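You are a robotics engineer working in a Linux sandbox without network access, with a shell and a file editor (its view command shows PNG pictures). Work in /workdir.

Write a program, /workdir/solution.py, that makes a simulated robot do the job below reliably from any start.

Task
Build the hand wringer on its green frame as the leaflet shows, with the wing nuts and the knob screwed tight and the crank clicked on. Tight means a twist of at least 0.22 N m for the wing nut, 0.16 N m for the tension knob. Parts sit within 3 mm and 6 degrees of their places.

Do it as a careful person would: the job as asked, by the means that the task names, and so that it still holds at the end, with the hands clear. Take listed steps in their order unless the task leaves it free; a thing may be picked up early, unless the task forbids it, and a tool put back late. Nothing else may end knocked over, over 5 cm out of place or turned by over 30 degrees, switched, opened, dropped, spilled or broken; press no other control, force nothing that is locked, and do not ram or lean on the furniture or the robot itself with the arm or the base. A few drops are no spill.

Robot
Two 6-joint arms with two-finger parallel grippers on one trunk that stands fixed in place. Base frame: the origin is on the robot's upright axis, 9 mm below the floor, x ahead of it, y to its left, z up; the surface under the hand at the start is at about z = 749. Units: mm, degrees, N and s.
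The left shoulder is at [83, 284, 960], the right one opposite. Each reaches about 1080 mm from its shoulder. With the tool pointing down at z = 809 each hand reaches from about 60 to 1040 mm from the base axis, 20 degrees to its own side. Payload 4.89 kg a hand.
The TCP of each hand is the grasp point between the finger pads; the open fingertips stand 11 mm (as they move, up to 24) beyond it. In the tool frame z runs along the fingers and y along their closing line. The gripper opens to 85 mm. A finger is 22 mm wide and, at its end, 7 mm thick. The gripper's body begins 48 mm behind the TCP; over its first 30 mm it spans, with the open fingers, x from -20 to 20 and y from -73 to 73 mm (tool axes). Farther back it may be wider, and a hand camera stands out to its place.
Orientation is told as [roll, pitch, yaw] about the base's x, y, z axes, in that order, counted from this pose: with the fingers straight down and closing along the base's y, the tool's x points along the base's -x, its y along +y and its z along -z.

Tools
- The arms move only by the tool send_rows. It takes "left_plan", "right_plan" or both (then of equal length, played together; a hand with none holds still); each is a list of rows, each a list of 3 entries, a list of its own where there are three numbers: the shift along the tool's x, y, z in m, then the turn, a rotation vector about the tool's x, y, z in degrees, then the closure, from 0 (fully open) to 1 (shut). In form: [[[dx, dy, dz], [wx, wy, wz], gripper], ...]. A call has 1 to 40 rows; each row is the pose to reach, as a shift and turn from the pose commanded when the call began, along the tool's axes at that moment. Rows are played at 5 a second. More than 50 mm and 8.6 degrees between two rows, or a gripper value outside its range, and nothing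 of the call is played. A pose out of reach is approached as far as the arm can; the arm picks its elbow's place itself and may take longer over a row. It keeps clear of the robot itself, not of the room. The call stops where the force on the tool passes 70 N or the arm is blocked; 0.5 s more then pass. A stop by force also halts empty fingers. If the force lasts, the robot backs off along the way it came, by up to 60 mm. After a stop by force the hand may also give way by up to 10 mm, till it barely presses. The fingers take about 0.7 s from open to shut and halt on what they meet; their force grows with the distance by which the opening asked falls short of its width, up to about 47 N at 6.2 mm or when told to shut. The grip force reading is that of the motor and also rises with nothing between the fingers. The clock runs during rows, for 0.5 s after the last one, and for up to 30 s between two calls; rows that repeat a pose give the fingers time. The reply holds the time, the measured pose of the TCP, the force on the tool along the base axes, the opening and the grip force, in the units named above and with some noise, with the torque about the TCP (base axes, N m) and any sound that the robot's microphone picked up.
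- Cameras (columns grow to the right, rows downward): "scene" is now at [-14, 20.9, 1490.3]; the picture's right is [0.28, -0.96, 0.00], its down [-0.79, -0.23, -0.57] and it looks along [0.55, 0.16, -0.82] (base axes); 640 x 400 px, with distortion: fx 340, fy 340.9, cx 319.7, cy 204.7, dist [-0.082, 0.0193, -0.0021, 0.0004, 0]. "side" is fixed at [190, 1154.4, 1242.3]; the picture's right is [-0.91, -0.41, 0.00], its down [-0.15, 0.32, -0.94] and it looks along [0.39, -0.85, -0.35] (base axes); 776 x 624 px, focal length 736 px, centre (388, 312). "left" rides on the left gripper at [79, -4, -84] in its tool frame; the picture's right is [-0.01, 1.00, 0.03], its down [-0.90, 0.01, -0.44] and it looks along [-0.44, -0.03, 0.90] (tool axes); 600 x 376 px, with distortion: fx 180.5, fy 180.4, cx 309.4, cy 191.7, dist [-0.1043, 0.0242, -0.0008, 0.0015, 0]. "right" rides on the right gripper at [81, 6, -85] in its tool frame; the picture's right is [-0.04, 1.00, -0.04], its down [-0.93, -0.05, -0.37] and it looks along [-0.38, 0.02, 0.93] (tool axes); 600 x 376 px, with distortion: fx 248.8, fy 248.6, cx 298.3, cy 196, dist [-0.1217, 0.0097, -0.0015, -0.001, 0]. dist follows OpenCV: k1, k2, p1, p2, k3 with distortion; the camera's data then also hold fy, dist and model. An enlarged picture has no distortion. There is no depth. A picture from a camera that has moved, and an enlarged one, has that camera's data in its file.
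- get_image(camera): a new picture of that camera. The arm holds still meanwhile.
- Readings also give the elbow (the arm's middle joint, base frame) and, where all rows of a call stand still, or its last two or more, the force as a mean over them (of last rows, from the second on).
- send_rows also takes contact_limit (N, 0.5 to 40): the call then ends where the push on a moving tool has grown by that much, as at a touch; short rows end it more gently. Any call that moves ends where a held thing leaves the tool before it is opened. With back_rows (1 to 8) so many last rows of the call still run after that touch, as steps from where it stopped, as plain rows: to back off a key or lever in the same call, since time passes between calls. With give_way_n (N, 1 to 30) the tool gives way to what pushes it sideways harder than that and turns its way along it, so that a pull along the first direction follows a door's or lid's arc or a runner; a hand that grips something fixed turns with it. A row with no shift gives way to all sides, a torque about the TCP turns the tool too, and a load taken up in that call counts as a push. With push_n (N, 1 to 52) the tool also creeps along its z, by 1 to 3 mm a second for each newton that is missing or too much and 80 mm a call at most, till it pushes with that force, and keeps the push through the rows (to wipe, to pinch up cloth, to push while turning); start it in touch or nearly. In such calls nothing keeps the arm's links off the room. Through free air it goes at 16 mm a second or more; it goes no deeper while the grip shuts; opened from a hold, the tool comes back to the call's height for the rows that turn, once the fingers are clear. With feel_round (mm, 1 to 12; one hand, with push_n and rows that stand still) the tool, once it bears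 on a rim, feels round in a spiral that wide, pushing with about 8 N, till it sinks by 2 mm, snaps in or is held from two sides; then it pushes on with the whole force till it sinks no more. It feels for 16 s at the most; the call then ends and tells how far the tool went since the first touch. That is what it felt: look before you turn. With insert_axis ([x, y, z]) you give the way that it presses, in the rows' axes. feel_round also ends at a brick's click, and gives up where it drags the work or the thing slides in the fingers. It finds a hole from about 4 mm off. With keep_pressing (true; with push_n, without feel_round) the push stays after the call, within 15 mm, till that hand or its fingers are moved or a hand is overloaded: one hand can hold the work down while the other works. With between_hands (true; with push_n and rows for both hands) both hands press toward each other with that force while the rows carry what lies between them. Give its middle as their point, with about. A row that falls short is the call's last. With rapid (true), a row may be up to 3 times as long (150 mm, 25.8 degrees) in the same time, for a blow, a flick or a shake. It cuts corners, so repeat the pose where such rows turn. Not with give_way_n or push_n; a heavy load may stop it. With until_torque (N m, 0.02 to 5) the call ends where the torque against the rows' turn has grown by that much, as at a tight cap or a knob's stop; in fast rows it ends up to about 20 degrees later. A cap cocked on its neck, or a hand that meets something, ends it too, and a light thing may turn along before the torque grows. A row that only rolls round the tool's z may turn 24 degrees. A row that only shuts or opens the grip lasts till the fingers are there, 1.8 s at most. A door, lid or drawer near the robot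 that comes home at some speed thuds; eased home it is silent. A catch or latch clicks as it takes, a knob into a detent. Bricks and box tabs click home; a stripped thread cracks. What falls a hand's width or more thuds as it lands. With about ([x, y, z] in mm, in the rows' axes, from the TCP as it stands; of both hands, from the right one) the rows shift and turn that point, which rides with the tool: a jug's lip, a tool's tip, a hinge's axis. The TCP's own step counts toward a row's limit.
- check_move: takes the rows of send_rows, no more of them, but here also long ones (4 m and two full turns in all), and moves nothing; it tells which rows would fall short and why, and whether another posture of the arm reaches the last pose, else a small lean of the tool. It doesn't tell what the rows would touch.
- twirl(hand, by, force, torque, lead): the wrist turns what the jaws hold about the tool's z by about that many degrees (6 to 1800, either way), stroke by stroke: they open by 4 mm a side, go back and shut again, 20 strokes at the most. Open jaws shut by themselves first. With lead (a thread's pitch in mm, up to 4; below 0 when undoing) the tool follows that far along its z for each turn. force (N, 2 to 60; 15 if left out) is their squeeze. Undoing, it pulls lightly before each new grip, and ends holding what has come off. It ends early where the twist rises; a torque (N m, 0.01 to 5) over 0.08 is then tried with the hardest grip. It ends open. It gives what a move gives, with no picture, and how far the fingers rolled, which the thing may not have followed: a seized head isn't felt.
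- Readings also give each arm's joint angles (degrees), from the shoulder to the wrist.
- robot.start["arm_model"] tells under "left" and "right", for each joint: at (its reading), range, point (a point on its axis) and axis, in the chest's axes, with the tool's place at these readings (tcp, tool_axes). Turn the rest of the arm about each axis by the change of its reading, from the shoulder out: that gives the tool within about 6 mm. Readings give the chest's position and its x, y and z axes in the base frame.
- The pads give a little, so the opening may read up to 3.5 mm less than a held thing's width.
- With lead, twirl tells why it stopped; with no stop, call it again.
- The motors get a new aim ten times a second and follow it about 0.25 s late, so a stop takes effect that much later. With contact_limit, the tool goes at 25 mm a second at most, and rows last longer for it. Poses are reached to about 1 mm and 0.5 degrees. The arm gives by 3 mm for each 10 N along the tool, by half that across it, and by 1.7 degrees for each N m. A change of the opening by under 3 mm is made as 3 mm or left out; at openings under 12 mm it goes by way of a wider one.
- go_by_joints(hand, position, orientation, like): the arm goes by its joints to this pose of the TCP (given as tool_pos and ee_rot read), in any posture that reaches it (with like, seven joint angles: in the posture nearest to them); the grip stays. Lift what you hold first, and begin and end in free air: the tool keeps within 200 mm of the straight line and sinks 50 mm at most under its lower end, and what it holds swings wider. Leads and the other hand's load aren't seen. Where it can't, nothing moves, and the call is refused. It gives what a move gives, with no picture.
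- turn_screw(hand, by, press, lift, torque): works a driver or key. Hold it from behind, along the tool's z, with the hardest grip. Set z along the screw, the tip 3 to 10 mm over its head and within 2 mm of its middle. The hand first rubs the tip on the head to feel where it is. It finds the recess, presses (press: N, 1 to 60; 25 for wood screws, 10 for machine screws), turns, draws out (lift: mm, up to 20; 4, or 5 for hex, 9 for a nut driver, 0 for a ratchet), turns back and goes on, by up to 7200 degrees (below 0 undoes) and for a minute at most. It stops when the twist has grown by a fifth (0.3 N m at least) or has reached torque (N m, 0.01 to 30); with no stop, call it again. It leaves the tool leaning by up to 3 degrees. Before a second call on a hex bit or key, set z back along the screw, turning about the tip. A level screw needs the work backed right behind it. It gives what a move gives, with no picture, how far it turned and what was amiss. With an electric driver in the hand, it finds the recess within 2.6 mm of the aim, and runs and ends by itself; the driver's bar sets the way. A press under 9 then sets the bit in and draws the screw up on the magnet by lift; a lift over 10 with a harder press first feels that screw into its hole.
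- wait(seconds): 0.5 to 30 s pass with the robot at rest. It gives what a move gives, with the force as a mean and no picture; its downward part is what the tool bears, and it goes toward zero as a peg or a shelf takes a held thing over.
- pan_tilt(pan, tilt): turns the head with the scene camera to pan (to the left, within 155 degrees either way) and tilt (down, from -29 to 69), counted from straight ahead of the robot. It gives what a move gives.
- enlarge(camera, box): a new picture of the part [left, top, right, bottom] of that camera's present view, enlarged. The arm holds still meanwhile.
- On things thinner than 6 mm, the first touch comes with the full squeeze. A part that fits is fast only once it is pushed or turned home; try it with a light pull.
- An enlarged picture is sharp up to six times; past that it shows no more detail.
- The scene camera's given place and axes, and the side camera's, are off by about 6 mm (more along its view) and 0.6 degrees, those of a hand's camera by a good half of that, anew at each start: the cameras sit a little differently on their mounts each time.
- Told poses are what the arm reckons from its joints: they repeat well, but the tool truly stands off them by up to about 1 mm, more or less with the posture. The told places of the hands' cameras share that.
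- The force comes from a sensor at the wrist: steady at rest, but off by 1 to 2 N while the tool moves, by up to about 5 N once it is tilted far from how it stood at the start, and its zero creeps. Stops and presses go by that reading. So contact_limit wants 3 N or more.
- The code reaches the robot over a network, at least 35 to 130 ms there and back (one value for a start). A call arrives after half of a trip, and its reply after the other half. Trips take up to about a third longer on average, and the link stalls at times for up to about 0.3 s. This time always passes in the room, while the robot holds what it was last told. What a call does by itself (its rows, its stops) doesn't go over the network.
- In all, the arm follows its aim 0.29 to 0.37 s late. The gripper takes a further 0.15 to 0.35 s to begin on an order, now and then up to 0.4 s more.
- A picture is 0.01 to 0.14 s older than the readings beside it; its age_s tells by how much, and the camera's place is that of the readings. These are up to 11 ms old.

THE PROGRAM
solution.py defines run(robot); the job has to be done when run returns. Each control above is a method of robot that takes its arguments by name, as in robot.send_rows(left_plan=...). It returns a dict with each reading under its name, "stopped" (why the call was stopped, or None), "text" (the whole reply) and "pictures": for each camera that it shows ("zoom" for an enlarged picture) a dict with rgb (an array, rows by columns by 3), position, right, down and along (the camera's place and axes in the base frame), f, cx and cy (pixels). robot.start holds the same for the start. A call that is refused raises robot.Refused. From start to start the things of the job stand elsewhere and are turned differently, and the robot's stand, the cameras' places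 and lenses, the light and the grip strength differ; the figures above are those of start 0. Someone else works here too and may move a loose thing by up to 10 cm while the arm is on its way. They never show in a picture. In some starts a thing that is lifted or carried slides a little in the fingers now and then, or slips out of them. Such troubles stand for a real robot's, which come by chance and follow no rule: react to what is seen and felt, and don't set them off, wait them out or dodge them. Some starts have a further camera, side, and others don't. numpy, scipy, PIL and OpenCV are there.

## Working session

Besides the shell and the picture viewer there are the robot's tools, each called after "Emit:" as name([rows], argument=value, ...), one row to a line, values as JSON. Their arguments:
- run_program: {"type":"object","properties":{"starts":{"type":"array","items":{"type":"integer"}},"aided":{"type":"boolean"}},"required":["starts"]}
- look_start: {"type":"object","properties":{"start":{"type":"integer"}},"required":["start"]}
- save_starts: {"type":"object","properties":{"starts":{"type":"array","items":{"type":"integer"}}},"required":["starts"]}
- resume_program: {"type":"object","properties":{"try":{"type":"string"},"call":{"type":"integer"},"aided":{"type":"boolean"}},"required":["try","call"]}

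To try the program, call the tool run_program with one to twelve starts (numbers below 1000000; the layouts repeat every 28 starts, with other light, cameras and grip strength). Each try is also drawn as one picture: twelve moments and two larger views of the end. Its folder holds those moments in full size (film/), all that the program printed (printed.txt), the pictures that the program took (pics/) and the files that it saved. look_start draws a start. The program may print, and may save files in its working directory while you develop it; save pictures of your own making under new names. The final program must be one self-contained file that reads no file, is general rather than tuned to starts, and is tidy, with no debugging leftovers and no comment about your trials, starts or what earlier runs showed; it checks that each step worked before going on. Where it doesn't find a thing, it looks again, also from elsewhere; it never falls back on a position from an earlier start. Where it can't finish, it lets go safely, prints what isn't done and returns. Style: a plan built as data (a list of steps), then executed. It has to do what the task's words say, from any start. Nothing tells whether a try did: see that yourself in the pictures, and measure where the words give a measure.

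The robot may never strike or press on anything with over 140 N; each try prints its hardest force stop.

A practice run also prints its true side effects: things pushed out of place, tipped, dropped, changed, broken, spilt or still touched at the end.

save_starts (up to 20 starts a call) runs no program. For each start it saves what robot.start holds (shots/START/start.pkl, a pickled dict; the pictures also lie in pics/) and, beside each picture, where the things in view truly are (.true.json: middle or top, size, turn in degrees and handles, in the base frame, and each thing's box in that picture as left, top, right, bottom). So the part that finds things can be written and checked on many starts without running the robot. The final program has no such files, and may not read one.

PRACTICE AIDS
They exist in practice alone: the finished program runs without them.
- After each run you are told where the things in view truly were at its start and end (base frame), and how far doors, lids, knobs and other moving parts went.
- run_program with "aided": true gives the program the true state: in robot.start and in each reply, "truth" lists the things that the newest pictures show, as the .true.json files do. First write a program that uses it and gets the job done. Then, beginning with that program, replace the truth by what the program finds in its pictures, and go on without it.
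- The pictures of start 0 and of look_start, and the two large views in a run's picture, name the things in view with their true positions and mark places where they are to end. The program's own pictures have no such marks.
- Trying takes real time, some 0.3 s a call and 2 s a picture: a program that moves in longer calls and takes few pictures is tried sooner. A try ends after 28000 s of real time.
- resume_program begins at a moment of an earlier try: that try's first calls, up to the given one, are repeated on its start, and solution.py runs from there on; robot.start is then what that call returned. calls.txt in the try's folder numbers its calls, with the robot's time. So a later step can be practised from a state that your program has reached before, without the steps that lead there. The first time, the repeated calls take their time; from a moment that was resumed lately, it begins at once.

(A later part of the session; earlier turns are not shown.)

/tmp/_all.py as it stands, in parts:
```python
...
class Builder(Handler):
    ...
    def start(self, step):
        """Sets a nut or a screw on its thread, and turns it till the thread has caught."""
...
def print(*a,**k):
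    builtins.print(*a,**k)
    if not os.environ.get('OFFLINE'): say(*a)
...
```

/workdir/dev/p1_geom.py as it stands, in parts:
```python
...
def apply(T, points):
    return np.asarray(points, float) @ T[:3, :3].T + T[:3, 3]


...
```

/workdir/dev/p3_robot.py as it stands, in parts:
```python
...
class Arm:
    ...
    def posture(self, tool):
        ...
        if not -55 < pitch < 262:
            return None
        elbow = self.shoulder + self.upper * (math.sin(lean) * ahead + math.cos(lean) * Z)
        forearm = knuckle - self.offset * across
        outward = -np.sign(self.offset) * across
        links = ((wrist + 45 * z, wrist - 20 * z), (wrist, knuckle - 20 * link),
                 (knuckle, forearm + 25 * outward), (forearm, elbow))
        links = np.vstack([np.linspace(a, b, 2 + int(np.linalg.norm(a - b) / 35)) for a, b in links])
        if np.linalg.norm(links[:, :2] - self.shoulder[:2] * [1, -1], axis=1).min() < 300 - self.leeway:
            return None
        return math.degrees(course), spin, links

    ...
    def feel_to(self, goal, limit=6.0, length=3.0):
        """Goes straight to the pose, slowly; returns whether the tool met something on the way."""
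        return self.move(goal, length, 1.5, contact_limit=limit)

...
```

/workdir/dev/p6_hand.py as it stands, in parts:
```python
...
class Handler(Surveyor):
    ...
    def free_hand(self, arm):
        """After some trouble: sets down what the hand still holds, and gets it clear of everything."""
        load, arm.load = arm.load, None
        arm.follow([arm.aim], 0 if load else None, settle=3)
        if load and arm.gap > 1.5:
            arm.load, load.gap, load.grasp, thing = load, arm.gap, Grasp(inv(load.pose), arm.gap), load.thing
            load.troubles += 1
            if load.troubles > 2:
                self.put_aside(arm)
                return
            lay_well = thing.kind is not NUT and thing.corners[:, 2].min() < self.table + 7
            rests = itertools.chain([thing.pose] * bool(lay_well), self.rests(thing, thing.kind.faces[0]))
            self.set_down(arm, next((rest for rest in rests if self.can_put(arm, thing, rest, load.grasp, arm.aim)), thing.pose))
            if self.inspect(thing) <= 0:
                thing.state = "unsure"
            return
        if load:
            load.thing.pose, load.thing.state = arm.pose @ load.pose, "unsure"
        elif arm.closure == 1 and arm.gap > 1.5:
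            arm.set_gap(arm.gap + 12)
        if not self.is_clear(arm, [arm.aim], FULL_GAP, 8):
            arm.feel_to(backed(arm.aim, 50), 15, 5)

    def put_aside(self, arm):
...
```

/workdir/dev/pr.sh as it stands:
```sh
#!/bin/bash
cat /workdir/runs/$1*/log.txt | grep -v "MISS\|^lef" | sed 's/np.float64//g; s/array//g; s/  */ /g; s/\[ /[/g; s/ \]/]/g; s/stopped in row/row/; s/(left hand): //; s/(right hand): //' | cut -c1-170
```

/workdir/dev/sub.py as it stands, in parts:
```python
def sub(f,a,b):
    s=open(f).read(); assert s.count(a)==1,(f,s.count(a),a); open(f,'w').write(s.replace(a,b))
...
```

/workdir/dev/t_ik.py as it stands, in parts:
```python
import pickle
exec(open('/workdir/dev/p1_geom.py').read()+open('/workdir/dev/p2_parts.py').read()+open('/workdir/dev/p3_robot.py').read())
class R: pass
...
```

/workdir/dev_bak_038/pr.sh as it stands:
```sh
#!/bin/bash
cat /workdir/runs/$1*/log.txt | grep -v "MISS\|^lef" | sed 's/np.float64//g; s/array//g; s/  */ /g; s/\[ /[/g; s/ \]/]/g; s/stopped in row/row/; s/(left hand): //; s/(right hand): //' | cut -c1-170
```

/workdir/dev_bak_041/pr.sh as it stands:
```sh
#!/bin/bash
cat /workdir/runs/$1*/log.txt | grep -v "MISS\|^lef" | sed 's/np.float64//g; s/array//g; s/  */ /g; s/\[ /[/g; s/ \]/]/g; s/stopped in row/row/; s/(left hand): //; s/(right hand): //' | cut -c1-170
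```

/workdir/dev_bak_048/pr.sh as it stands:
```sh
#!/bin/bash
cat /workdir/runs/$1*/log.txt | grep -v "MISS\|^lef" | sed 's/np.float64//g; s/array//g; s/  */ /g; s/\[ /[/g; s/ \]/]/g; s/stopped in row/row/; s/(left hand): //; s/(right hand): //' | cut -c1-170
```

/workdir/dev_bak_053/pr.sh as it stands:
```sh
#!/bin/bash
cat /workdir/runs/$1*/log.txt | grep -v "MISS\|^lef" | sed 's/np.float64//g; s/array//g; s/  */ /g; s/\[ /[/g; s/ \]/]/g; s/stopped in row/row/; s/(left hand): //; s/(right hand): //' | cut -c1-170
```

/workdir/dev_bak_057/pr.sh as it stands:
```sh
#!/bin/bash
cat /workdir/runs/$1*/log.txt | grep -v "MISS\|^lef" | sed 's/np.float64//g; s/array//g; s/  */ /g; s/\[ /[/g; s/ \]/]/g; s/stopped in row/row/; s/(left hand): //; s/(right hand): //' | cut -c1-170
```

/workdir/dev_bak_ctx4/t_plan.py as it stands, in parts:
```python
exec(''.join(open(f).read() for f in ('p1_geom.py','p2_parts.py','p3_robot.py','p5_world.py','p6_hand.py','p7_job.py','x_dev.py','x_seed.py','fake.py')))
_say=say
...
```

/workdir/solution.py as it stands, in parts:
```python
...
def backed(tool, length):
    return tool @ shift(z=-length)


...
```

```bash
cd /workdir/dev && grep -c "fell short" ../runs/0[45]*/log.txt | grep -v ":0"; grep -h "MISS" ../runs/0[45]*/log.txt | cut -c1-200 | head -40
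```

```text
../runs/040_start250/log.txt:1
../runs/040_start251/log.txt:2
../runs/041_start257/log.txt:1
../runs/059_start355/log.txt:15
  MISS 168 [  37.24    3.05 -258.08    0.     -0.19   -0.02] True [ 0.7 -0.1  0.3] [59.0, 46.7, 0.0, 27.5, 68.6, 96.0, -46.6]
  MISS 954 [ 8.44 -1.04 -9.1   0.06  1.13 -0.07] True [ -6.2 -37.4   0.2] [18.2, 38.1, 0.0, 105.2, 158.9, 48.3, -67.2]
  MISS 955 [ 9.14 -0.86 -9.81  0.03  1.23  0.  ] True [ -6.1 -41.    0.7] [18.3, 38.2, 0.0, 105.1, 158.9, 48.5, -67.0]
  MISS 407 [ 0.08  1.33 31.16  0.15  0.19  0.23] True [ 0.3 -0.2 -0.9] [3.6, 73.5, 0.0, 1.1, 60.5, 63.4, -119.4]
  MISS 24 [-41.92  -0.23 -52.98  -0.04   0.7    0.08] True [-0.3  0.4  0.1] [59.1, 17.6, 0.0, 81.0, 118.5, 119.7, 53.9]
  MISS 389 [-135.02  -25.97  -52.43  -27.94   32.98  -58.14] True [ 1.  -0.2  0.7] [-37.9, -51.7, 0.0, 133.7, 90.0, 99.8, -35.9]
  MISS 762 [ 8.84 -0.43 -9.45 -0.25  1.    0.19] True [ -5.2 -40.1   4.1] [18.2, 36.4, 0.0, 104.3, 152.1, 47.4, -72.8]
  MISS 787 [ 7.8   0.01 -9.15  0.11  0.68  0.42] True [ -5.5 -36.1   2.8] [5.2, 32.3, 0.0, 110.8, 152.1, 46.5, -76.8]
  MISS 897 [ 8.05 -0.25 -9.48 -0.34  0.72  0.42] True [-11.7 -35.6   1.8] [17.8, 48.1, 0.0, 84.1, 151.8, 49.5, -60.6]
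  MISS 583 [ 8.43 -0.08 -9.42 -0.4   0.9   0.27] True [ -7.5 -40.5   4.1] [22.1, 39.4, 0.0, 102.9, 161.2, 49.4, -61.5]
  MISS 584 [  9.07  -0.19 -10.34  -0.26   1.     0.42] True [ -6.9 -43.8   4.5] [22.2, 39.4, 0.0, 102.8, 161.1, 49.6, -61.3]
  MISS 606 [ 8.66 -1.53 -9.58  0.13  0.87  0.34] True [  0.8 -30.3   0.3] [10.9, 55.6, 0.0, 63.1, 124.1, 46.2, -82.0]
  MISS 607 [  9.    -1.35 -10.06   0.03   0.97   0.34] True [ -1.8 -34.7   0.1] [11.0, 55.7, 0.0, 62.7, 123.7, 46.2, -82.1]
  MISS 607 [ 8.63 -0.12 -9.65 -0.13  0.87  0.38] True [ -3.4 -39.5   3.5] [18.5, 31.2, 0.0, 118.9, 165.4, 48.1, -67.5]
  MISS 608 [  9.4   -0.15 -10.29  -0.06   0.97   0.45] True [ -2.5 -42.3   3.5] [18.7, 31.3, 0.0, 118.8, 165.3, 48.2, -67.3]
  MISS 581 [ 8.9  -0.03 -9.52  0.13  0.83  0.23] True [ -6.  -42.3   3.3] [12.0, 29.1, 0.0, 124.0, 166.4, 47.7, -70.6]
  MISS 582 [  9.61   0.   -10.36   0.19   0.93   0.3 ] True [ -5.  -42.8   2.4] [12.2, 29.2, 0.0, 123.9, 166.5, 47.7, -70.4]
  MISS 578 [ 8.12 -0.97 -9.98  0.12  0.8   0.12] True [  0.8 -33.8   3.2] [14.0, 53.3, 0.0, 70.0, 131.2, 46.4, -78.5]
  MISS 579 [  9.27  -1.19 -11.13   0.19   0.9    0.19] True [  0.7 -38.3   3.3] [14.0, 53.3, 0.0, 69.9, 131.2, 46.6, -78.4]
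  MISS 580 [ 10.4   -1.2  -12.4    0.18   1.1    0.19] True [  0.4 -42.7   2.9] [14.1, 53.3, 0.0, 69.8, 131.1, 46.7, -78.3]
  MISS 581 [ 10.98  -1.39 -13.12   0.15   1.2    0.26] True [  0.  -46.    3.7] [14.2, 53.3, 0.0, 69.7, 131.1, 46.9, -78.2]
  MISS 689 [ 8.46 -0.44 -9.22 -0.28  1.06  0.3 ] True [ -9.6 -36.6   0.6] [17.1, 45.7, 0.0, 87.1, 151.7, 49.8, -61.5]
  MISS 690 [  9.66  -0.53 -10.42  -0.28   0.96   0.3 ] True [-10.  -39.1   2.2] [17.1, 45.7, 0.0, 87.1, 151.8, 49.7, -61.5]
  MISS 691 [ 10.3   -0.47 -11.05  -0.21   1.06   0.37] True [-10.2 -42.2   2.1] [17.2, 45.8, 0.0, 87.0, 151.8, 49.9, -61.3]
  MISS 592 [ 8.55 -0.34 -9.22 -0.05  0.97  0.12] True [ -3.7 -40.1   4.3] [13.0, 33.1, 0.0, 111.1, 157.5, 47.8, -70.6]
  MISS 593 [ 9.12 -0.32 -9.93 -0.08  1.07  0.2 ] True [ -3.2 -42.8   4.2] [13.1, 33.2, 0.0, 111.0, 157.5, 47.9, -70.4]
  MISS 631 [ 8.59 -0.54 -9.37 -0.2   0.6   0.1 ] True [ -8.6 -34.5   4.4] [16.9, 45.8, 0.0, 87.3, 152.2, 49.2, -61.7]
  MISS 632 [  9.73  -0.53 -10.64  -0.13   0.8    0.17] True [ -9.  -39.5   4.2] [17.0, 45.8, 0.0, 87.2, 152.2, 49.4, -61.6]
  MISS 633 [ 10.13  -0.84 -11.05  -0.33   0.9    0.17] True [-11.4 -43.2   4.6] [17.1, 45.9, 0.0, 87.0, 151.9, 49.5, -61.6]
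  MISS 539 [ 8.92 -0.31 -9.29 -0.1   1.02  0.39] True [-10.8 -40.7   1. ] [17.6, 37.7, 0.0, 104.8, 164.1, 50.6, -57.6]
  MISS 545 [-8.58  0.66 -8.78 -0.11 -0.98  0.16] True [ -0.9 -30.5  -2.1] [1.0, 47.6, 0.0, 78.9, 121.3, 46.4, 82.4]
  MISS 546 [-9.29  0.64 -9.62 -0.01 -0.98  0.17] True [ -1.7 -31.1  -2. ] [1.1, 47.6, 0.0, 78.9, 121.4, 46.4, 82.5]
  MISS 26 [-49.11   0.34 -52.88  -0.14   2.     0.09] True [ 1.5  0.7 -0.1] [59.0, 17.9, 0.0, 79.5, 116.7, 118.6, 54.1]
  MISS 568 [ 8.36 -0.25 -9.59 -0.34  1.08  0.17] True [-10.1 -39.    1.1] [16.8, 42.3, 0.0, 94.0, 154.5, 49.4, -62.6]
  MISS 763 [ 9.16 -0.46 -9.93 -0.38  0.93  0.26] True [-14.6 -38.1   3.1] [17.0, 55.7, 0.0, 68.0, 142.5, 49.5, -61.5]
  MISS 764 [ 10.    -0.61 -10.63  -0.41   0.93   0.33] True [-14.4 -38.2   3.2] [17.1, 55.8, 0.0, 67.9, 142.5, 49.6, -61.4]
  MISS 640 [ 8.49 -0.16 -9.06 -0.02  0.63  0.25] True [ -9.  -37.7   4.4] [7.7, 35.3, 0.0, 108.0, 155.5, 47.2, -71.9]
  MISS 700 [ 7.95 -0.87 -9.07  0.06  1.18  0.45] True [ -2.5 -33.9   0.4] [15.7, 31.5, 0.0, 116.3, 157.9, 47.2, -75.0]
  MISS 701 [  9.23  -0.97 -10.35   0.06   1.18   0.45] True [ -2.1 -39.7   2.5] [15.7, 31.5, 0.0, 116.3, 157.9, 47.2, -74.9]
  MISS 702 [ 10.58  -1.08 -11.41   0.06   1.38   0.46] True [ -1.9 -45.4   2.2] [15.8, 31.5, 0.0, 116.2, 157.9, 47.4, -74.8]
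```

```bash
cd /workdir/dev && head -30 p1_geom.py; cat > /tmp/fk.py <<'E'
import pickle, numpy as np
from scipy.spatial.transform import Rotation as R
st=pickle.load(open('/workdir/shots/0/start.pkl','rb'))
m=st['arm_model']['left']; c=np.array(st['chest position'])
print(m['range'])
def fk(q):
    P=np.array(m['point'],float); A=np.array(m['axis'],float); t=np.array(m['tcp'],float)
    for k in range(7):
        r=R.from_rotvec(A[k]*np.radians(q[k]-m['at'][k]))
        for j in range(k+1,7):
            P[j]=P[k]+r.apply(P[j]-P[k]); A[j]=r.apply(A[j])
        t=P[k]+r.apply(t-P[k])
    return (P+c).round(),(t+c).round()
for q in ([-40.2, -50.3, 0.0, 138.4, 96.7, 67.8, -66.6],[-37.9, -51.7, 0.0, 133.7, 90.0, 99.8, -35.9]):
    print(*fk(q),sep='\n')
E
python3 /tmp/fk.py; grep -l "MISS 389 \[-135" ../runs/0[45]*/log.txt
```

```text
"""Builds the hand wringer on its green frame.

The parts are modelled as solids. The hands' cameras are calibrated on the frame, the parts are found on the table by
their colours and outlines, and each pose is measured by fitting the model to the pictures' edges. PLAN, at the end of
the file, lists the leaflet's steps. A step takes its part (turning it over first if need be), measures it in the
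fingers, leads it into its guides by touch and checks that it sits; after any trouble it looks again and retries.
"""
import copy
import functools
import heapq
import itertools
import math
from dataclasses import dataclass, replace

import cv2
import numpy as np
from scipy.optimize import least_squares
from scipy.spatial import ConvexHull, KDTree
from scipy.spatial.transform import Rotation


# ---------------------------------------------------------------- poses (4 x 4 matrices, mm and degrees)

def shift(x=0.0, y=0.0, z=0.0):
    T = np.eye(4)
    T[:3, 3] = x, y, z
    return T


def turn(x=0.0, y=0.0, z=0.0):
[[-170.0, 170.0], [-95.0, 112.0], [0.0, 0.0], [2.0, 164.0], [-66.0, 273.0], [-170.0, 170.0], [-175.0, 175.0]]
[[  60.  420.  960.]
 [ 149.  315.  960.]
 [ 149.  315.  960.]
 [-185.  204. 1232.]
 [ 114.  457. 1245.]
 [ 196.  360. 1245.]
 [ 306.  403. 1168.]]
[ 356.  375. 1038.]
[[  60.  420.  960.]
 [ 145.  311.  960.]
 [ 145.  311.  960.]
 [-199.  210. 1223.]
 [ 107.  448. 1278.]
 [ 185.  348. 1278.]
 [ 264.  431. 1194.]]
[ 264.  462. 1056.]
../runs/041_start257/log.txt
```

```bash
cd /workdir/dev && PYTHONPATH=. python3 - <<'E'
from sub import *
sub('p1_geom.py','import copy\n','import contextlib\nimport copy\n')
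sub('p6_hand.py','''            arm.feel_to(backed(arm.aim, 50), 15, 5)
''','''            with contextlib.suppress(Trouble):      # as far as the arm goes
                arm.feel_to(backed(arm.aim, 50), 15, 5)
''')
sub('p3_robot.py','''        if np.linalg.norm(links[:, :2] - self.shoulder[:2] * [1, -1], axis=1).min() < 300 - self.leeway:
            return None
''','''        to_other_arm = np.linalg.norm(links[:, :2] - self.shoulder[:2] * [1, -1], axis=1).min()
        to_trunk = math.hypot(*(elbow + self.offset * across)[:2])
        if to_other_arm < 300 - self.leeway or to_trunk < 170 - self.leeway / 3:
            return None
''')
E
python3 strip.py; awk 'length>130' ../solution.py; wc -l ../solution.py; ./build.sh $(cat PARTS) x_dev.py; cat t_wall2.py | head -40; (time timeout 250 python3 t_smoke.py ../runs/031_start204) 2>&1 | tail -8
```

```text
unknown set()
unused set() set()
2534 lines; over 140: []
2533 ../solution.py
import sys,glob,json; ARG=sys.argv[1:]; sys.argv=['x']
exec(open('/workdir/dev/t_plan.py').read().replace("__name__=='__main__'","False"))
from PIL import Image
by={}
for r in sorted(glob.glob('/workdir/runs/0[345]*_start*/state_cal.pkl')):
    s=int(r.split('start')[1].split('/')[0]); by[s%28]=r
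_f=Arm.follow; FAR={}
def follow(s,poses,*a,**k):
    poses=list(poses); lw=s.leeway; s.leeway=MOST_LEEWAY
    for T in poses:
        p=s.posture(T); x=apply(inv(w.frame.pose)@T,gripper(50).corners)[:,0].max()
        if p: x=max(x,apply(inv(w.frame.pose),p[2])[:,0].max()+62)
        FAR[step.kind.name]=max(FAR.get(step.kind.name,0),x)
    s.leeway=lw
    return _f(s,poses,*a,**k)
Arm.follow=follow
for k,r in sorted(by.items())[int(ARG[0])::2]:
    w=world(r); d=r[:-14]; F=w.frame.pose
    j=json.load(open(d+'/pics/000_scene.json')); j['rgb']=np.array(Image.open(d+'/pics/000_scene.png').convert('RGB')); p=Picture(j)
    g=p.rgb.mean(2).astype('f4'); ys=np.arange(-50,500,10.); best=(0,)
    for yaw in np.arange(-8,8.1,0.5):
        xs=np.arange(330,530,3.); P=np.array([(x+y*math.tan(math.radians(yaw)),y,0) for x in xs for y in ys])
        uv=p.project(apply(F,P)).reshape(len(xs),len(ys),2).astype('f4'); im=cv2.remap(g,uv[...,0],uv[...,1],cv2.INTER_LINEAR)
        v=np.median(im[:-10]+im[10:]-2*im[5:-5],axis=1); best=max(best,(v.max(),xs[5+v.argmax()],yaw))
    FAR.clear(); LOG.clear(); fails=[]
    for step in PLAN:
        try:
            getattr(w,step.put)(step); at=[t for t in w.of(step.kind,'fitted') if w.is_at(t,step)]
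            if step.secure==('tighten',): a,pa=w.way_over(at[0],w.arms); w.go(a,pa[0],53); w.go(a,pa[1])
        except (Trouble,ValueError,IndexError) as e:
            fails.append('%s: %s'%(step.kind.name,e))
            for a in w.arms: a.load=None
    _say(k,'wall',best[1],best[2],[(n.split()[-1],round(v)) for n,v in sorted(FAR.items(),key=lambda i:-i[1])[:2]],sum('(R' in l or 'DRAW' in l for l in LOG),fails)
 sightings wing nut [(np.float64(0.67), [445.0, 346.0]), (np.float64(0.14), [778.0, 618.0]), (np.float64(0.14), [779.0, 618.0]), (np.float64(0.12), [624.0, 543.0]), (np.float64(0.12), [773.0, 611.0])]
  best pose [(48, np.float64(0.86), np.float64(0.63), [0.3, 1.0, -0.0]), (54, np.float64(0.81), np.float64(0.65), [-0.0, 1.0, -0.0]), (54, np.float64(0.81), np.float64(0.65), [-0.0, 1.0, -0.0]), (59, np.float64(0.86), np.float64(0.65), [-0.2, 1.0, 0.0]), (57, np.float64(0.84), np.float64(0.65), [-0.1, 1.0, -0.0])]
 inspect wing nut 0.86 0.65 [445.83 345.76 757.2 ] [-0.19  0.98  0.  ] 
True [444.93 345.77 757.58]

real	0m32.909s
user	0m35.998s
sys	0m0.395s
```

```bash
cd /workdir/dev && ./pr.sh 059_start357 | awk '/^DONE/{buf=""} {buf=buf"\n"$0} END{print buf}' | grep -v "best pose\|sightings" | cut -c1-200 | head -30; echo; grep -h "SLIP" ../runs/0[345]*/log.txt | wc -l;  grep -h "slipped from" ../runs/0[345]*/log.txt | sed 's/.*: the //' | sort | uniq -c; ls -d ../runs/0[345]* | wc -l
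```

```text
DONE coil spring 433 1042.6 1059 197
 inspect coil spring 0.0 0.06 [817.87 380.3 756.17] [-0. 1. -0.] TRUE[-112.9 -33.3 157.8]
 inspect coil spring 0.09 0.13 [658.69 153.39 761.65] [-0. -0. 1.] TRUE[46.3 193.6 152.4]
 inspect coil spring 0.22 0.39 [437.9 -21.33 761.03] [-0. -0. 1.] TRUE[267.1 368.3 153.]
head 0.7 [-7.56 0.38 11.03 -0.03 -0.34 -0.15]
Fitting the coil spring: no coil spring is in sight.
 inspect coil spring 0.08 0.16 [764.04 360.05 757.6] [0. 1. -0.] TRUE[-59. -13. 156.4]
 inspect coil spring 0.27 0.48 [435.02 -22.03 761.16] [-0. -0. 1.] TRUE[270. 369. 152.8]
 inspect coil spring 0.13 0.21 [397.87 101.36 761.01] [-0. 0. 1.] TRUE[307.1 245.6 153.]
head 0.7 [-7.6 0.32 11.07 -0.05 -0.34 -0.15]
 inspect coil spring 0.17 0.16 [742.3 124.17 761.33] [-0. -0. 1.] TRUE[-37.3 222.8 152.7]
 inspect coil spring 0.18 0.16 [833.44 461.97 757.55] [0. 1. 0.] TRUE[-128.4 -115. 156.5]
Fitting the coil spring: no coil spring is in sight.
Not finished: coil spring, pressure bar, gear guard, top bridge, wing nut, wing nut, tension knob, feed board, feed board, crank.

106
      1 EXP trouble the wing nut slipped from the fingers
      8 coil spring slipped from the fingers.
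      6 crank slipped from the fingers.
      2 dark bearing block slipped from the fingers.
     11 drip pan slipped from the fingers.
     22 feed board slipped from the fingers.
      7 gear guard slipped from the fingers.
      4 grey roller slipped from the fingers.
      4 pale bearing block slipped from the fingers.
      6 pressure bar slipped from the fingers.
      2 tension knob slipped from the fingers.
     10 top bridge slipped from the fingers.
      1 trouble Trouble('the wing nut slipped from the fingers')
      1 white roller slipped from the fingers.
     26 wing nut slipped from the fingers.
186
```

```bash
cd /workdir/dev && (python3 t_wall2.py 0 > /tmp/w0.txt 2>&1 & python3 t_wall2.py 1 > /tmp/w1.txt 2>&1; wait); cat /tmp/w0.txt /tmp/w1.txt | cut -c1-200 | sort -n
```

```text
Still running in the background as job /tmp/bash_jobs.1000/f03f01e25cdc (pid 24509).
```

```bash
cat /tmp/bash_jobs.1000/f03f01e25cdc/stdout; cd /workdir/dev && python3 strip.py && cp ../solution.py ../final_v5.py && rm -rf ../dev_bak_060 && mkdir ../dev_bak_060 && cp p*.py x_*.py ../dev_bak_060/; grep -n "say(\|dbg(\|case(\|# dev\|open(" ../solution.py
```

```text
0 wall 402.0 0.0 [('board', 255), ('crank', 255)] 0 []
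1 wall 411.0 1.0 [('board', 239), ('crank', 239)] 1 []
2 wall 408.0 1.0 [('block', 350), ('nut', 280)] 0 []
3 wall 423.0 0.0 [('block', 348), ('board', 250)] 2 []
4 wall 402.0 -0.5 [('block', 350), ('board', 255)] 2 []
5 wall 405.0 -0.5 [('nut', 280), ('block', 259)] 3 []
6 wall 408.0 0.0 [('block', 350), ('board', 255)] 1 []
7 wall 435.0 1.5 [('board', 246), ('crank', 246)] 3 []
8 wall 390.0 -0.5 [('nut', 288), ('spring', 259)] 3 []
9 wall 402.0 0.0 [('board', 222), ('crank', 222)] 4 []
10 wall 438.0 0.5 [('nut', 262), ('board', 255)] 1 []
11 wall 426.0 -0.5 [('block', 348), ('nut', 280)] 4 []
12 wall 405.0 0.5 [('block', 321), ('board', 255)] 3 []
13 wall 423.0 0.0 [('block', 350), ('board', 251)] 2 []
14 wall 402.0 -1.0 [('knob', 228), ('board', 225)] 4 []
15 wall 411.0 1.0 [('block', 320), ('nut', 270)] 0 []
16 wall 402.0 1.0 [('block', 350), ('nut', 281)] 5 []
17 wall 417.0 0.5 [('block', 350), ('nut', 330)] 1 []
18 wall 414.0 1.0 [('bar', 268), ('board', 266)] 1 []
19 wall 408.0 -0.5 [('block', 350), ('nut', 280)] 0 []
20 wall 405.0 1.0 [('crank', 236), ('board', 236)] 4 []
21 wall 420.0 0.0 [('nut', 312), ('board', 255)] 3 []
22 wall 399.0 2.0 [('roller', 245), ('board', 239)] 2 []
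23 wall 417.0 0.0 [('block', 348), ('board', 260)] 4 []
24 wall 408.0 -0.5 [('board', 258), ('crank', 258)] 1 []
25 wall 414.0 0.0 [('board', 251), ('crank', 251)] 1 []
26 wall 429.0 0.0 [('block', 350), ('nut', 280)] 2 []
27 wall 402.0 0.0 [('block', 344), ('board', 263)] 5 []
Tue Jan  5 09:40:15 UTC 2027
unknown set()
unused set() set()
2534 lines; over 140: []
1891:    def is_open(self, spot, thing):
1917:        goals, plans = np.array([spot for spot in spots if self.is_open(spot, thing)] or spots), []
```

Emit:
run_program(starts=[358,359,360,361,362,363,364,365,366,367])

```text
start 358: the program ran to its end; ended at 1660 s after 732 calls; force stops 0; side effects: none; picture: runs/060_start358/film.png
truly, at the start (base frame, mm): drip pan middle [634.0, 165.0, 760.0], turned -81.0 degrees; pale bearing block middle [637.0, -68.0, 761.0], turned 30.0 degrees; dark bearing block middle [640.0, 367.0, 766.0], turned 107.0 degrees; coil spring middle [589.0, -95.0, 763.0], turned 60.0 degrees; feed board middle [842.0, -123.0, 755.0], turned 13.0 degrees; pale bearing block middle [606.0, -350.0, 761.0], turned -27.0 degrees; dark bearing block middle [707.0, 145.0, 766.0], turned 99.0 degrees; coil spring middle [679.0, -299.0, 763.0], turned -75.0 degrees; feed board middle [858.0, -273.0, 755.0], turned 60.0 degrees; grey roller middle [856.0, 552.0, 780.0], turned 127.0 degrees; white roller middle [800.0, 610.0, 780.0], turned 127.0 degrees; pressure bar middle [803.0, 382.0, 755.0], turned 4.0 degrees; top bridge middle [542.0, 248.0, 759.0], turned -86.0 degrees; gear guard middle [549.0, 437.0, 803.0], turned 120.0 degrees; wing nut middle [667.0, 290.0, 758.0], turned 162.0 degrees; wing nut middle [720.0, 60.0, 758.0], turned -130.0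 degrees
truly, at the end (base frame, mm): drip pan middle [782.0, 196.0, 768.0], turned 96.0 degrees; pale bearing block middle [771.0, 301.0, 819.0], turned 96.0 degrees; dark bearing block middle [771.0, 301.0, 894.0], turned 95.0 degrees; coil spring middle [791.0, 92.0, 914.0], turned -20.0 degrees; feed board middle [721.0, 190.0, 835.0], turned 96.0 degrees; pale bearing block middle [791.0, 92.0, 819.0], turned -84.0 degrees; dark bearing block middle [791.0, 92.0, 894.0], turned 96.0 degrees; coil spring middle [771.0, 301.0, 914.0], turned -39.0 degrees; feed board middle [842.0, 202.0, 835.0], turned 96.0 degrees; grey roller middle [782.0, 194.0, 831.0], turned 6.0 degrees; white roller middle [781.0, 204.0, 877.0], turned 5.0 degrees; pressure bar middle [782.0, 196.0, 934.0], turned 96.0 degrees; top bridge middle [782.0, 196.0, 957.0], turned -84.0 degrees; gear guard middle [769.0, 328.0, 853.0], turned -84.0 degrees; wing nut middle [745.0, 298.0, 970.0], turned -60.0 degrees; wing nut middle [817.0, 94.0, 970.0], turned 92.0 degrees
Fitting the coil spring: the coil spring slipped from the fingers.
Fitting the pressure bar: the pressure bar slipped from the fingers.
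Fitting the wing nut: the wing nut has to be taken in another way.
Fitting the wing nut: the wing nut has to be taken in another way.
The wringer is built.

start 359: the program ran to its end; ended at 1498 s after 660 calls; force stops 0; side effects: none; picture: runs/060_start359/film.png
truly, at the start (base frame, mm): drip pan middle [348.0, 233.0, 747.0], turned -87.0 degrees; pale bearing block middle [333.0, -63.0, 748.0], turned -7.0 degrees; dark bearing block middle [349.0, 46.0, 753.0], turned -16.0 degrees; coil spring middle [552.0, 6.0, 750.0], turned 62.0 degrees; feed board middle [571.0, 455.0, 742.0], turned 164.0 degrees; pale bearing block middle [469.0, 388.0, 748.0], turned 129.0 degrees; dark bearing block middle [530.0, -92.0, 753.0], turned 168.0 degrees; coil spring middle [403.0, 312.0, 750.0], turned 156.0 degrees; feed board middle [417.0, -285.0, 742.0], turned -90.0 degrees; grey roller middle [501.0, 589.0, 767.0], turned 86.0 degrees; white roller middle [496.0, 670.0, 767.0], turned 86.0 degrees; pressure bar middle [477.0, -162.0, 742.0], turned -8.0 degrees; top bridge middle [262.0, 172.0, 746.0], turned -85.0 degrees; gear guard middle [284.0, 532.0, 790.0], turned -40.0 degrees; wing nut middle [335.0, -355.0, 745.0], turned -9.0 degrees; wing nut middle [352.0, 424.0, 745.0], turned 144.0 degrees
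truly, at the end (base frame, mm): drip pan middle [490.0, 204.0, 755.0], turned 92.0 degrees; pale bearing block middle [493.0, 100.0, 806.0], turned 92.0 degrees; dark bearing block middle [485.0, 310.0, 881.0], turned 92.0 degrees; coil spring middle [485.0, 311.0, 901.0], turned 76.0 degrees; feed board middle [428.0, 202.0, 822.0], turned 92.0 degrees; pale bearing block middle [485.0, 310.0, 806.0], turned 92.0 degrees; dark bearing block middle [493.0, 100.0, 881.0], turned 92.0 degrees; coil spring middle [493.0, 100.0, 901.0], turned 73.0 degrees; feed board middle [550.0, 207.0, 822.0], turned -88.0 degrees; grey roller middle [490.0, 203.0, 818.0], turned 2.0 degrees; white roller middle [490.0, 212.0, 864.0], turned 2.0 degrees; pressure bar middle [490.0, 204.0, 921.0], turned 92.0 degrees; top bridge middle [490.0, 204.0, 944.0], turned 92.0 degrees; gear guard middle [483.0, 338.0, 840.0], turned -88.0 degrees; wing nut middle [519.0, 100.0, 957.0], turned -92.0 degrees; wing nut middle [459.0, 308.0, 957.0], turned 119.0 degrees
Fitting the pale bearing block: the fingers did not close on the pale bearing block.
The wringer is built.

start 360: the program ran to its end; ended at 1588 s after 685 calls; force stops 0; side effects: none; picture: runs/060_start360/film.png
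truly, at the start (base frame, mm): drip pan middle [395.0, 126.0, 742.0], turned -90.0 degrees; pale bearing block middle [589.0, -42.0, 742.0], turned 54.0 degrees; dark bearing block middle [328.0, -41.0, 748.0], turned -51.0 degrees; coil spring middle [284.0, -195.0, 745.0], turned 21.0 degrees; feed board middle [452.0, -249.0, 737.0], turned -165.0 degrees; pale bearing block middle [402.0, 383.0, 742.0], turned -112.0 degrees; dark bearing block middle [482.0, -21.0, 748.0], turned 12.0 degrees; coil spring middle [284.0, -357.0, 745.0], turned 168.0 degrees; feed board middle [454.0, 665.0, 737.0], turned 15.0 degrees; grey roller middle [577.0, 441.0, 762.0], turned 86.0 degrees; white roller middle [579.0, 521.0, 762.0], turned 86.0 degrees; pressure bar middle [501.0, -317.0, 737.0], turned -172.0 degrees; top bridge middle [305.0, 177.0, 741.0], turned -93.0 degrees; gear guard middle [466.0, 333.0, 785.0], turned 102.0 degrees; wing nut middle [616.0, 49.0, 740.0], turned 152.0 degrees; wing nut middle [383.0, 480.0, 740.0], turned 143.0 degrees
truly, at the end (base frame, mm): drip pan middle [515.0, 146.0, 750.0], turned 88.0 degrees; pale bearing block middle [511.0, 41.0, 800.0], turned -92.0 degrees; dark bearing block middle [519.0, 251.0, 876.0], turned -92.0 degrees; coil spring middle [518.0, 252.0, 896.0], turned -10.0 degrees; feed board middle [575.0, 143.0, 817.0], turned -92.0 degrees; pale bearing block middle [519.0, 251.0, 800.0], turned -92.0 degrees; dark bearing block middle [511.0, 41.0, 876.0], turned -92.0 degrees; coil spring middle [511.0, 42.0, 896.0], turned -165.0 degrees; feed board middle [454.0, 148.0, 817.0], turned -92.0 degrees; grey roller middle [514.0, 144.0, 813.0], turned -2.0 degrees; white roller middle [514.0,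 153.0, 858.0], turned 178.0 degrees; pressure bar middle [515.0, 146.0, 916.0], turned -92.0 degrees; top bridge middle [515.0, 146.0, 939.0], turned -92.0 degrees; gear guard middle [520.0, 278.0, 835.0], turned -92.0 degrees; wing nut middle [537.0, 40.0, 952.0], turned -95.0 degrees; wing nut middle [493.0, 251.0, 952.0], turned -68.0 degrees
Fitting the wing nut: the wing nut slipped from the fingers.
Fitting the crank: the crank slipped from the fingers.
The wringer is built.

start 361: the program ran to its end; ended at 1411 s after 602 calls; force stops 0; side effects: none; picture: runs/060_start361/film.png
truly, at the start (base frame, mm): drip pan middle [648.0, 217.0, 751.0], turned -90.0 degrees; pale bearing block middle [638.0, 413.0, 751.0], turned -124.0 degrees; dark bearing block middle [836.0, -21.0, 757.0], turned 74.0 degrees; coil spring middle [808.0, 257.0, 754.0], turned 5.0 degrees; feed board middle [795.0, -109.0, 746.0], turned 6.0 degrees; pale bearing block middle [857.0, 63.0, 751.0], turned -81.0 degrees; dark bearing block middle [509.0, 415.0, 757.0], turned -53.0 degrees; coil spring middle [596.0, -310.0, 754.0], turned 135.0 degrees; feed board middle [768.0, -288.0, 746.0], turned 144.0 degrees; grey roller middle [742.0, 597.0, 771.0], turned 98.0 degrees; white roller middle [721.0, 674.0, 771.0], turned 98.0 degrees; pressure bar middle [699.0, 512.0, 746.0], turned 11.0 degrees; top bridge middle [515.0, 253.0, 750.0], turned -90.0 degrees; gear guard middle [821.0, 407.0, 794.0], turned -113.0 degrees; wing nut middle [669.0, 81.0, 749.0], turned 52.0 degrees; wing nut middle [665.0, -168.0, 749.0], turned 121.0 degrees
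truly, at the end (base frame, mm): drip pan middle [739.0, 229.0, 759.0], turned 96.0 degrees; pale bearing block middle [727.0, 333.0, 809.0], turned -84.0 degrees; dark bearing block middle [749.0, 124.0, 885.0], turned 96.0 degrees; coil spring middle [749.0, 125.0, 905.0], turned -124.0 degrees; feed board middle [677.0, 223.0, 826.0], turned 96.0 degrees; pale bearing block middle [749.0, 124.0, 809.0], turned -84.0 degrees; dark bearing block middle [727.0, 333.0, 885.0], turned -84.0 degrees; coil spring middle [728.0, 332.0, 905.0], turned -174.0 degrees; feed board middle [799.0, 235.0, 826.0], turned 96.0 degrees; grey roller middle [737.0, 227.0, 822.0], turned 6.0 degrees; white roller middle [736.0, 236.0, 867.0], turned 6.0 degrees; pressure bar middle [739.0, 229.0, 925.0], turned -84.0 degrees; top bridge middle [738.0, 228.0, 948.0], turned -84.0 degrees; gear guard middle [724.0, 361.0, 844.0], turned -84.0 degrees; wing nut middle [775.0, 127.0, 961.0], turned -87.0 degrees; wing nut middle [701.0, 330.0, 961.0], turned 162.0 degrees
The wringer is built.

start 362: the program ran to its end; ended at 1435 s after 627 calls; force stops 0; side effects: none; picture: runs/060_start362/film.png
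truly, at the start (base frame, mm): drip pan middle [429.0, 240.0, 744.0], turned -81.0 degrees; pale bearing block middle [351.0, -305.0, 745.0], turned -113.0 degrees; dark bearing block middle [435.0, 4.0, 750.0], turned -128.0 degrees; coil spring middle [420.0, 361.0, 747.0], turned -14.0 degrees; feed board middle [667.0, 17.0, 739.0], turned -74.0 degrees; pale bearing block middle [553.0, 54.0, 745.0], turned -132.0 degrees; dark bearing block middle [646.0, 427.0, 750.0], turned -130.0 degrees; coil spring middle [367.0, 44.0, 747.0], turned 144.0 degrees; feed board middle [603.0, -217.0, 739.0], turned 29.0 degrees; grey roller middle [542.0, 608.0, 764.0], turned 63.0 degrees; white roller middle [569.0, 684.0, 764.0], turned 63.0 degrees; pressure bar middle [499.0, 497.0, 739.0], turned 5.0 degrees; top bridge middle [345.0, 202.0, 743.0], turned -86.0 degrees; gear guard middle [497.0, 370.0, 787.0], turned 163.0 degrees; wing nut middle [485.0, 89.0, 742.0], turned 155.0 degrees; wing nut middle [375.0, -25.0, 742.0], turned 150.0 degrees
truly, at the end (base frame, mm): drip pan middle [574.0, 226.0, 752.0], turned 91.0 degrees; pale bearing block middle [574.0, 122.0, 803.0], turned 91.0 degrees; dark bearing block middle [570.0, 332.0, 878.0], turned -89.0 degrees; coil spring middle [570.0, 331.0, 898.0], turned -29.0 degrees; feed board middle [632.0, 227.0, 819.0], turned -89.0 degrees; pale bearing block middle [570.0, 332.0, 803.0], turned -89.0 degrees; dark bearing block middle [575.0, 122.0, 878.0], turned -89.0 degrees; coil spring middle [575.0, 122.0, 898.0], turned -170.0 degrees; feed board middle [512.0, 225.0, 819.0], turned 91.0 degrees; grey roller middle [573.0, 225.0, 815.0], turned 1.0 degrees; white roller middle [573.0, 235.0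, 861.0], turned 1.0 degrees; pressure bar middle [573.0, 227.0, 918.0], turned -89.0 degrees; top bridge middle [573.0, 227.0, 941.0], turned -88.0 degrees; gear guard middle [570.0, 359.0, 837.0], turned -89.0 degrees; wing nut middle [601.0, 122.0, 954.0], turned -92.0 degrees; wing nut middle [544.0, 331.0, 954.0], turned -61.0 degrees
Fitting the gear guard: the gear guard slipped from the fingers.
Fitting the feed board: the feed board slipped from the fingers.
The wringer is built.

start 363: the program ran to its end; ended at 1696 s after 732 calls; force stops 0; side effects: none; picture: runs/060_start363/film.png
truly, at the start (base frame, mm): drip pan middle [479.0, 209.0, 748.0], turned -100.0 degrees; pale bearing block middle [666.0, 316.0, 748.0], turned -169.0 degrees; dark bearing block middle [531.0, 79.0, 754.0], turned 180.0 degrees; coil spring middle [365.0, 33.0, 751.0], turned 87.0 degrees; feed board middle [621.0, -133.0, 743.0], turned -18.0 degrees; pale bearing block middle [424.0, -14.0, 748.0], turned 6.0 degrees; dark bearing block middle [684.0, 47.0, 754.0], turned -170.0 degrees; coil spring middle [505.0, 379.0, 751.0], turned -102.0 degrees; feed board middle [552.0, -268.0, 743.0], turned -30.0 degrees; grey roller middle [617.0, 561.0, 768.0], turned 114.0 degrees; white roller middle [576.0, 630.0, 768.0], turned 114.0 degrees; pressure bar middle [575.0, 463.0, 743.0], turned 12.0 degrees; top bridge middle [377.0, 295.0, 747.0], turned -98.0 degrees; gear guard middle [562.0, 381.0, 791.0], turned 178.0 degrees; wing nut middle [364.0, -106.0, 746.0], turned 38.0 degrees; wing nut middle [537.0, 201.0, 746.0], turned 97.0 degrees
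truly, at the end (base frame, mm): drip pan middle [600.0, 195.0, 756.0], turned 90.0 degrees; pale bearing block middle [598.0, 90.0, 806.0], turned -91.0 degrees; dark bearing block middle [598.0, 89.0, 882.0], turned 89.0 degrees; coil spring middle [599.0, 89.0, 901.0], turned 131.0 degrees; feed board middle [660.0, 193.0, 823.0], turned 89.0 degrees; pale bearing block middle [600.0, 300.0, 806.0], turned 89.0 degrees; dark bearing block middle [600.0, 299.0, 882.0], turned 89.0 degrees; coil spring middle [600.0, 299.0, 902.0], turned -114.0 degrees; feed board middle [539.0, 195.0, 823.0], turned 89.0 degrees; grey roller middle [599.0, 192.0, 819.0], turned -1.0 degrees; white roller middle [599.0, 200.0, 864.0], turned -1.0 degrees; pressure bar middle [600.0, 194.0, 921.0], turned 89.0 degrees; top bridge middle [600.0, 194.0, 945.0], turned 89.0 degrees; gear guard middle [601.0, 327.0, 841.0], turned -90.0 degrees; wing nut middle [575.0, 299.0, 958.0], turned 112.0 degrees; wing nut middle [624.0, 89.0, 958.0], turned -96.0 degrees
Fitting the white roller: the white roller slipped from the fingers.
The wringer is built.

start 364: the program ran to its end; ended at 1389 s after 609 calls; force stops 0; side effects: none; picture: runs/060_start364/film.png
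truly, at the start (base frame, mm): drip pan middle [509.0, 210.0, 760.0], turned -100.0 degrees; pale bearing block middle [497.0, 344.0, 761.0], turned -136.0 degrees; dark bearing block middle [507.0, 478.0, 766.0], turned 172.0 degrees; coil spring middle [351.0, 46.0, 763.0], turned -152.0 degrees; feed board middle [596.0, -159.0, 755.0], turned -10.0 degrees; pale bearing block middle [546.0, 84.0, 761.0], turned 33.0 degrees; dark bearing block middle [657.0, -34.0, 766.0], turned 129.0 degrees; coil spring middle [432.0, 54.0, 763.0], turned -59.0 degrees; feed board middle [526.0, -272.0, 755.0], turned 21.0 degrees; grey roller middle [727.0, 588.0, 780.0], turned 103.0 degrees; white roller middle [699.0, 664.0, 780.0], turned 103.0 degrees; pressure bar middle [812.0, 331.0, 755.0], turned 156.0 degrees; top bridge middle [398.0, 227.0, 759.0], turned -95.0 degrees; gear guard middle [552.0, 415.0, 803.0], turned -83.0 degrees; wing nut middle [448.0, -109.0, 758.0], turned -13.0 degrees; wing nut middle [327.0, -303.0, 758.0], turned 42.0 degrees
truly, at the end (base frame, mm): drip pan middle [621.0, 218.0, 768.0], turned -97.0 degrees; pale bearing block middle [632.0, 323.0, 819.0], turned -97.0 degrees; dark bearing block middle [632.0, 323.0, 894.0], turned 83.0 degrees; coil spring middle [609.0, 114.0, 914.0], turned -129.0 degrees; feed board middle [681.0, 211.0, 835.0], turned -97.0 degrees; pale bearing block middle [608.0, 114.0, 819.0], turned -97.0 degrees; dark bearing block middle [609.0, 115.0, 894.0], turned 84.0 degrees; coil spring middle [633.0, 323.0, 914.0], turned -50.0 degrees; feed board middle [560.0, 225.0, 835.0], turned 83.0 degrees; grey roller middle [621.0, 217.0, 831.0], turned -7.0 degrees; white roller middle [622.0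, 224.0, 876.0], turned -7.0 degrees; pressure bar middle [621.0, 218.0, 934.0], turned 83.0 degrees; top bridge middle [621.0, 218.0, 957.0], turned -96.0 degrees; gear guard middle [636.0, 351.0, 853.0], turned -96.0 degrees; wing nut middle [635.0, 111.0, 970.0], turned -98.0 degrees; wing nut middle [607.0, 326.0, 970.0], turned 169.0 degrees
Fitting the white roller: the white roller does not show in its place.
Fitting the wing nut: the fingers did not close on the wing nut.
The wringer is built.

start 365: the program ran to its end; ended at 1575 s after 684 calls; force stops 0; side effects: none; picture: runs/060_start365/film.png
truly, at the start (base frame, mm): drip pan middle [634.0, 144.0, 743.0], turned -75.0 degrees; pale bearing block middle [495.0, 325.0, 743.0], turned 81.0 degrees; dark bearing block middle [671.0, -85.0, 749.0], turned 41.0 degrees; coil spring middle [869.0, 153.0, 746.0], turned -150.0 degrees; feed board middle [821.0, -130.0, 738.0], turned 66.0 degrees; pale bearing block middle [675.0, -416.0, 743.0], turned -54.0 degrees; dark bearing block middle [571.0, -90.0, 749.0], turned -167.0 degrees; coil spring middle [637.0, -520.0, 746.0], turned 110.0 degrees; feed board middle [714.0, 288.0, 738.0], turned -176.0 degrees; grey roller middle [652.0, 429.0, 763.0], turned 125.0 degrees; white roller middle [598.0, 489.0, 763.0], turned 125.0 degrees; pressure bar middle [786.0, -313.0, 738.0], turned -176.0 degrees; top bridge middle [558.0, 79.0, 742.0], turned -80.0 degrees; gear guard middle [497.0, 259.0, 786.0], turned -31.0 degrees; wing nut middle [786.0, -446.0, 741.0], turned -117.0 degrees; wing nut middle [528.0, -237.0, 741.0], turned 77.0 degrees
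truly, at the end (base frame, mm): drip pan middle [748.0, 58.0, 751.0], turned -83.0 degrees; pale bearing block middle [760.0, -45.0, 801.0], turned 97.0 degrees; dark bearing block middle [760.0, -45.0, 877.0], turned -83.0 degrees; coil spring middle [736.0, 164.0, 897.0], turned -114.0 degrees; feed board middle [808.0, 66.0, 818.0], turned -83.0 degrees; pale bearing block middle [736.0, 163.0, 801.0], turned -83.0 degrees; dark bearing block middle [736.0, 163.0, 877.0], turned -83.0 degrees; coil spring middle [760.0, -44.0, 897.0], turned 132.0 degrees; feed board middle [688.0, 51.0, 818.0], turned 97.0 degrees; grey roller middle [747.0, 57.0, 814.0], turned 7.0 degrees; white roller middle [748.0, 67.0, 859.0], turned 7.0 degrees; pressure bar middle [749.0, 59.0, 917.0], turned -83.0 degrees; top bridge middle [749.0, 59.0, 940.0], turned -83.0 degrees; gear guard middle [733.0, 191.0, 836.0], turned -84.0 degrees; wing nut middle [710.0, 160.0, 953.0], turned -157.0 degrees; wing nut middle [786.0, -43.0, 953.0], turned 69.0 degrees
Fitting the wing nut: the wing nut slipped from the fingers.
Fitting the feed board: the feed board slipped from the fingers.
The wringer is built.

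start 366: the program ran to its end; ended at 1274 s after 566 calls; force stops 0; side effects: none; picture: runs/060_start366/film.png
truly, at the start (base frame, mm): drip pan middle [656.0, 209.0, 753.0], turned -123.0 degrees; pale bearing block middle [620.0, 356.0, 753.0], turned -69.0 degrees; dark bearing block middle [402.0, 174.0, 759.0], turned -119.0 degrees; coil spring middle [301.0, -265.0, 756.0], turned 150.0 degrees; feed board middle [519.0, -131.0, 748.0], turned 12.0 degrees; pale bearing block middle [327.0, 7.0, 753.0], turned -143.0 degrees; dark bearing block middle [538.0, 68.0, 759.0], turned 130.0 degrees; coil spring middle [293.0, -83.0, 756.0], turned 124.0 degrees; feed board middle [489.0, -239.0, 748.0], turned 179.0 degrees; grey roller middle [611.0, 592.0, 773.0], turned 91.0 degrees; white roller middle [600.0, 672.0, 773.0], turned 91.0 degrees; pressure bar middle [582.0, 446.0, 748.0], turned -14.0 degrees; top bridge middle [311.0, 188.0, 752.0], turned -89.0 degrees; gear guard middle [486.0, 397.0, 796.0], turned -104.0 degrees; wing nut middle [422.0, -322.0, 751.0], turned 65.0 degrees; wing nut middle [440.0, 274.0, 751.0], turned -41.0 degrees
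truly, at the end (base frame, mm): drip pan middle [540.0, 217.0, 761.0], turned -92.0 degrees; pale bearing block middle [535.0, 112.0, 811.0], turned 88.0 degrees; dark bearing block middle [544.0, 322.0, 886.0], turned -92.0 degrees; coil spring middle [536.0, 112.0, 906.0], turned 147.0 degrees; feed board middle [479.0, 219.0, 828.0], turned 88.0 degrees; pale bearing block middle [543.0, 322.0, 811.0], turned -92.0 degrees; dark bearing block middle [536.0, 112.0, 886.0], turned 88.0 degrees; coil spring middle [544.0, 321.0, 906.0], turned -178.0 degrees; feed board middle [600.0, 215.0, 828.0], turned -92.0 degrees; grey roller middle [539.0, 215.0, 823.0], turned -2.0 degrees; white roller middle [541.0, 225.0, 869.0], turned -2.0 degrees; pressure bar middle [540.0, 217.0, 926.0], turned -92.0 degrees; top bridge middle [539.0, 217.0, 950.0], turned -92.0 degrees; gear guard middle [545.0, 349.0, 846.0], turned -92.0 degrees; wing nut middle [562.0, 110.0, 963.0], turned 164.0 degrees; wing nut middle [518.0, 322.0, 963.0], turned -71.0 degrees
The wringer is built.

start 367: the program ran to its end; ended at 1350 s after 607 calls; force stops 0; side effects: none; picture: runs/060_start367/film.png
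truly, at the start (base frame, mm): drip pan middle [489.0, 112.0, 748.0], turned 98.0 degrees; pale bearing block middle [647.0, 363.0, 749.0], turned -135.0 degrees; dark bearing block middle [618.0, -84.0, 754.0], turned -20.0 degrees; coil spring middle [370.0, -363.0, 751.0], turned 17.0 degrees; feed board middle [582.0, -194.0, 743.0], turned -9.0 degrees; pale bearing block middle [336.0, -43.0, 749.0], turned -142.0 degrees; dark bearing block middle [355.0, -146.0, 754.0], turned -43.0 degrees; coil spring middle [395.0, -231.0, 751.0], turned 116.0 degrees; feed board middle [520.0, -265.0, 743.0], turned -11.0 degrees; grey roller middle [679.0, 472.0, 768.0], turned 75.0 degrees; white roller middle [682.0, 555.0, 768.0], turned 74.0 degrees; pressure bar middle [674.0, 198.0, 743.0], turned 95.0 degrees; top bridge middle [373.0, 162.0, 747.0], turned -98.0 degrees; gear guard middle [484.0, 396.0, 791.0], turned -139.0 degrees; wing nut middle [485.0, 536.0, 746.0], turned 6.0 degrees; wing nut middle [433.0, 8.0, 746.0], turned 97.0 degrees
truly, at the end (base frame, mm): drip pan middle [582.0, 161.0, 756.0], turned 86.0 degrees; pale bearing block middle [574.0, 58.0, 807.0], turned -94.0 degrees; dark bearing block middle [575.0, 57.0, 882.0], turned -94.0 degrees; coil spring middle [574.0, 57.0, 902.0], turned 30.0 degrees; feed board middle [641.0, 157.0, 823.0], turned 86.0 degrees; pale bearing block middle [589.0, 267.0, 807.0], turned -94.0 degrees; dark bearing block middle [589.0, 267.0, 882.0], turned 86.0 degrees; coil spring middle [589.0, 268.0, 902.0], turned 157.0 degrees; feed board middle [521.0, 166.0, 823.0], turned 86.0 degrees; grey roller middle [581.0, 160.0, 819.0], turned -4.0 degrees; white roller middle [583.0, 170.0, 864.0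], turned -4.0 degrees; pressure bar middle [582.0, 161.0, 922.0], turned -94.0 degrees; top bridge middle [583.0, 162.0, 945.0], turned -94.0 degrees; gear guard middle [591.0, 294.0, 841.0], turned -94.0 degrees; wing nut middle [563.0, 268.0, 958.0], turned -68.0 degrees; wing nut middle [601.0, 55.0, 958.0], turned 79.0 degrees
Fitting the gear guard: the gear guard has to be taken in another way.
The wringer is built.
```

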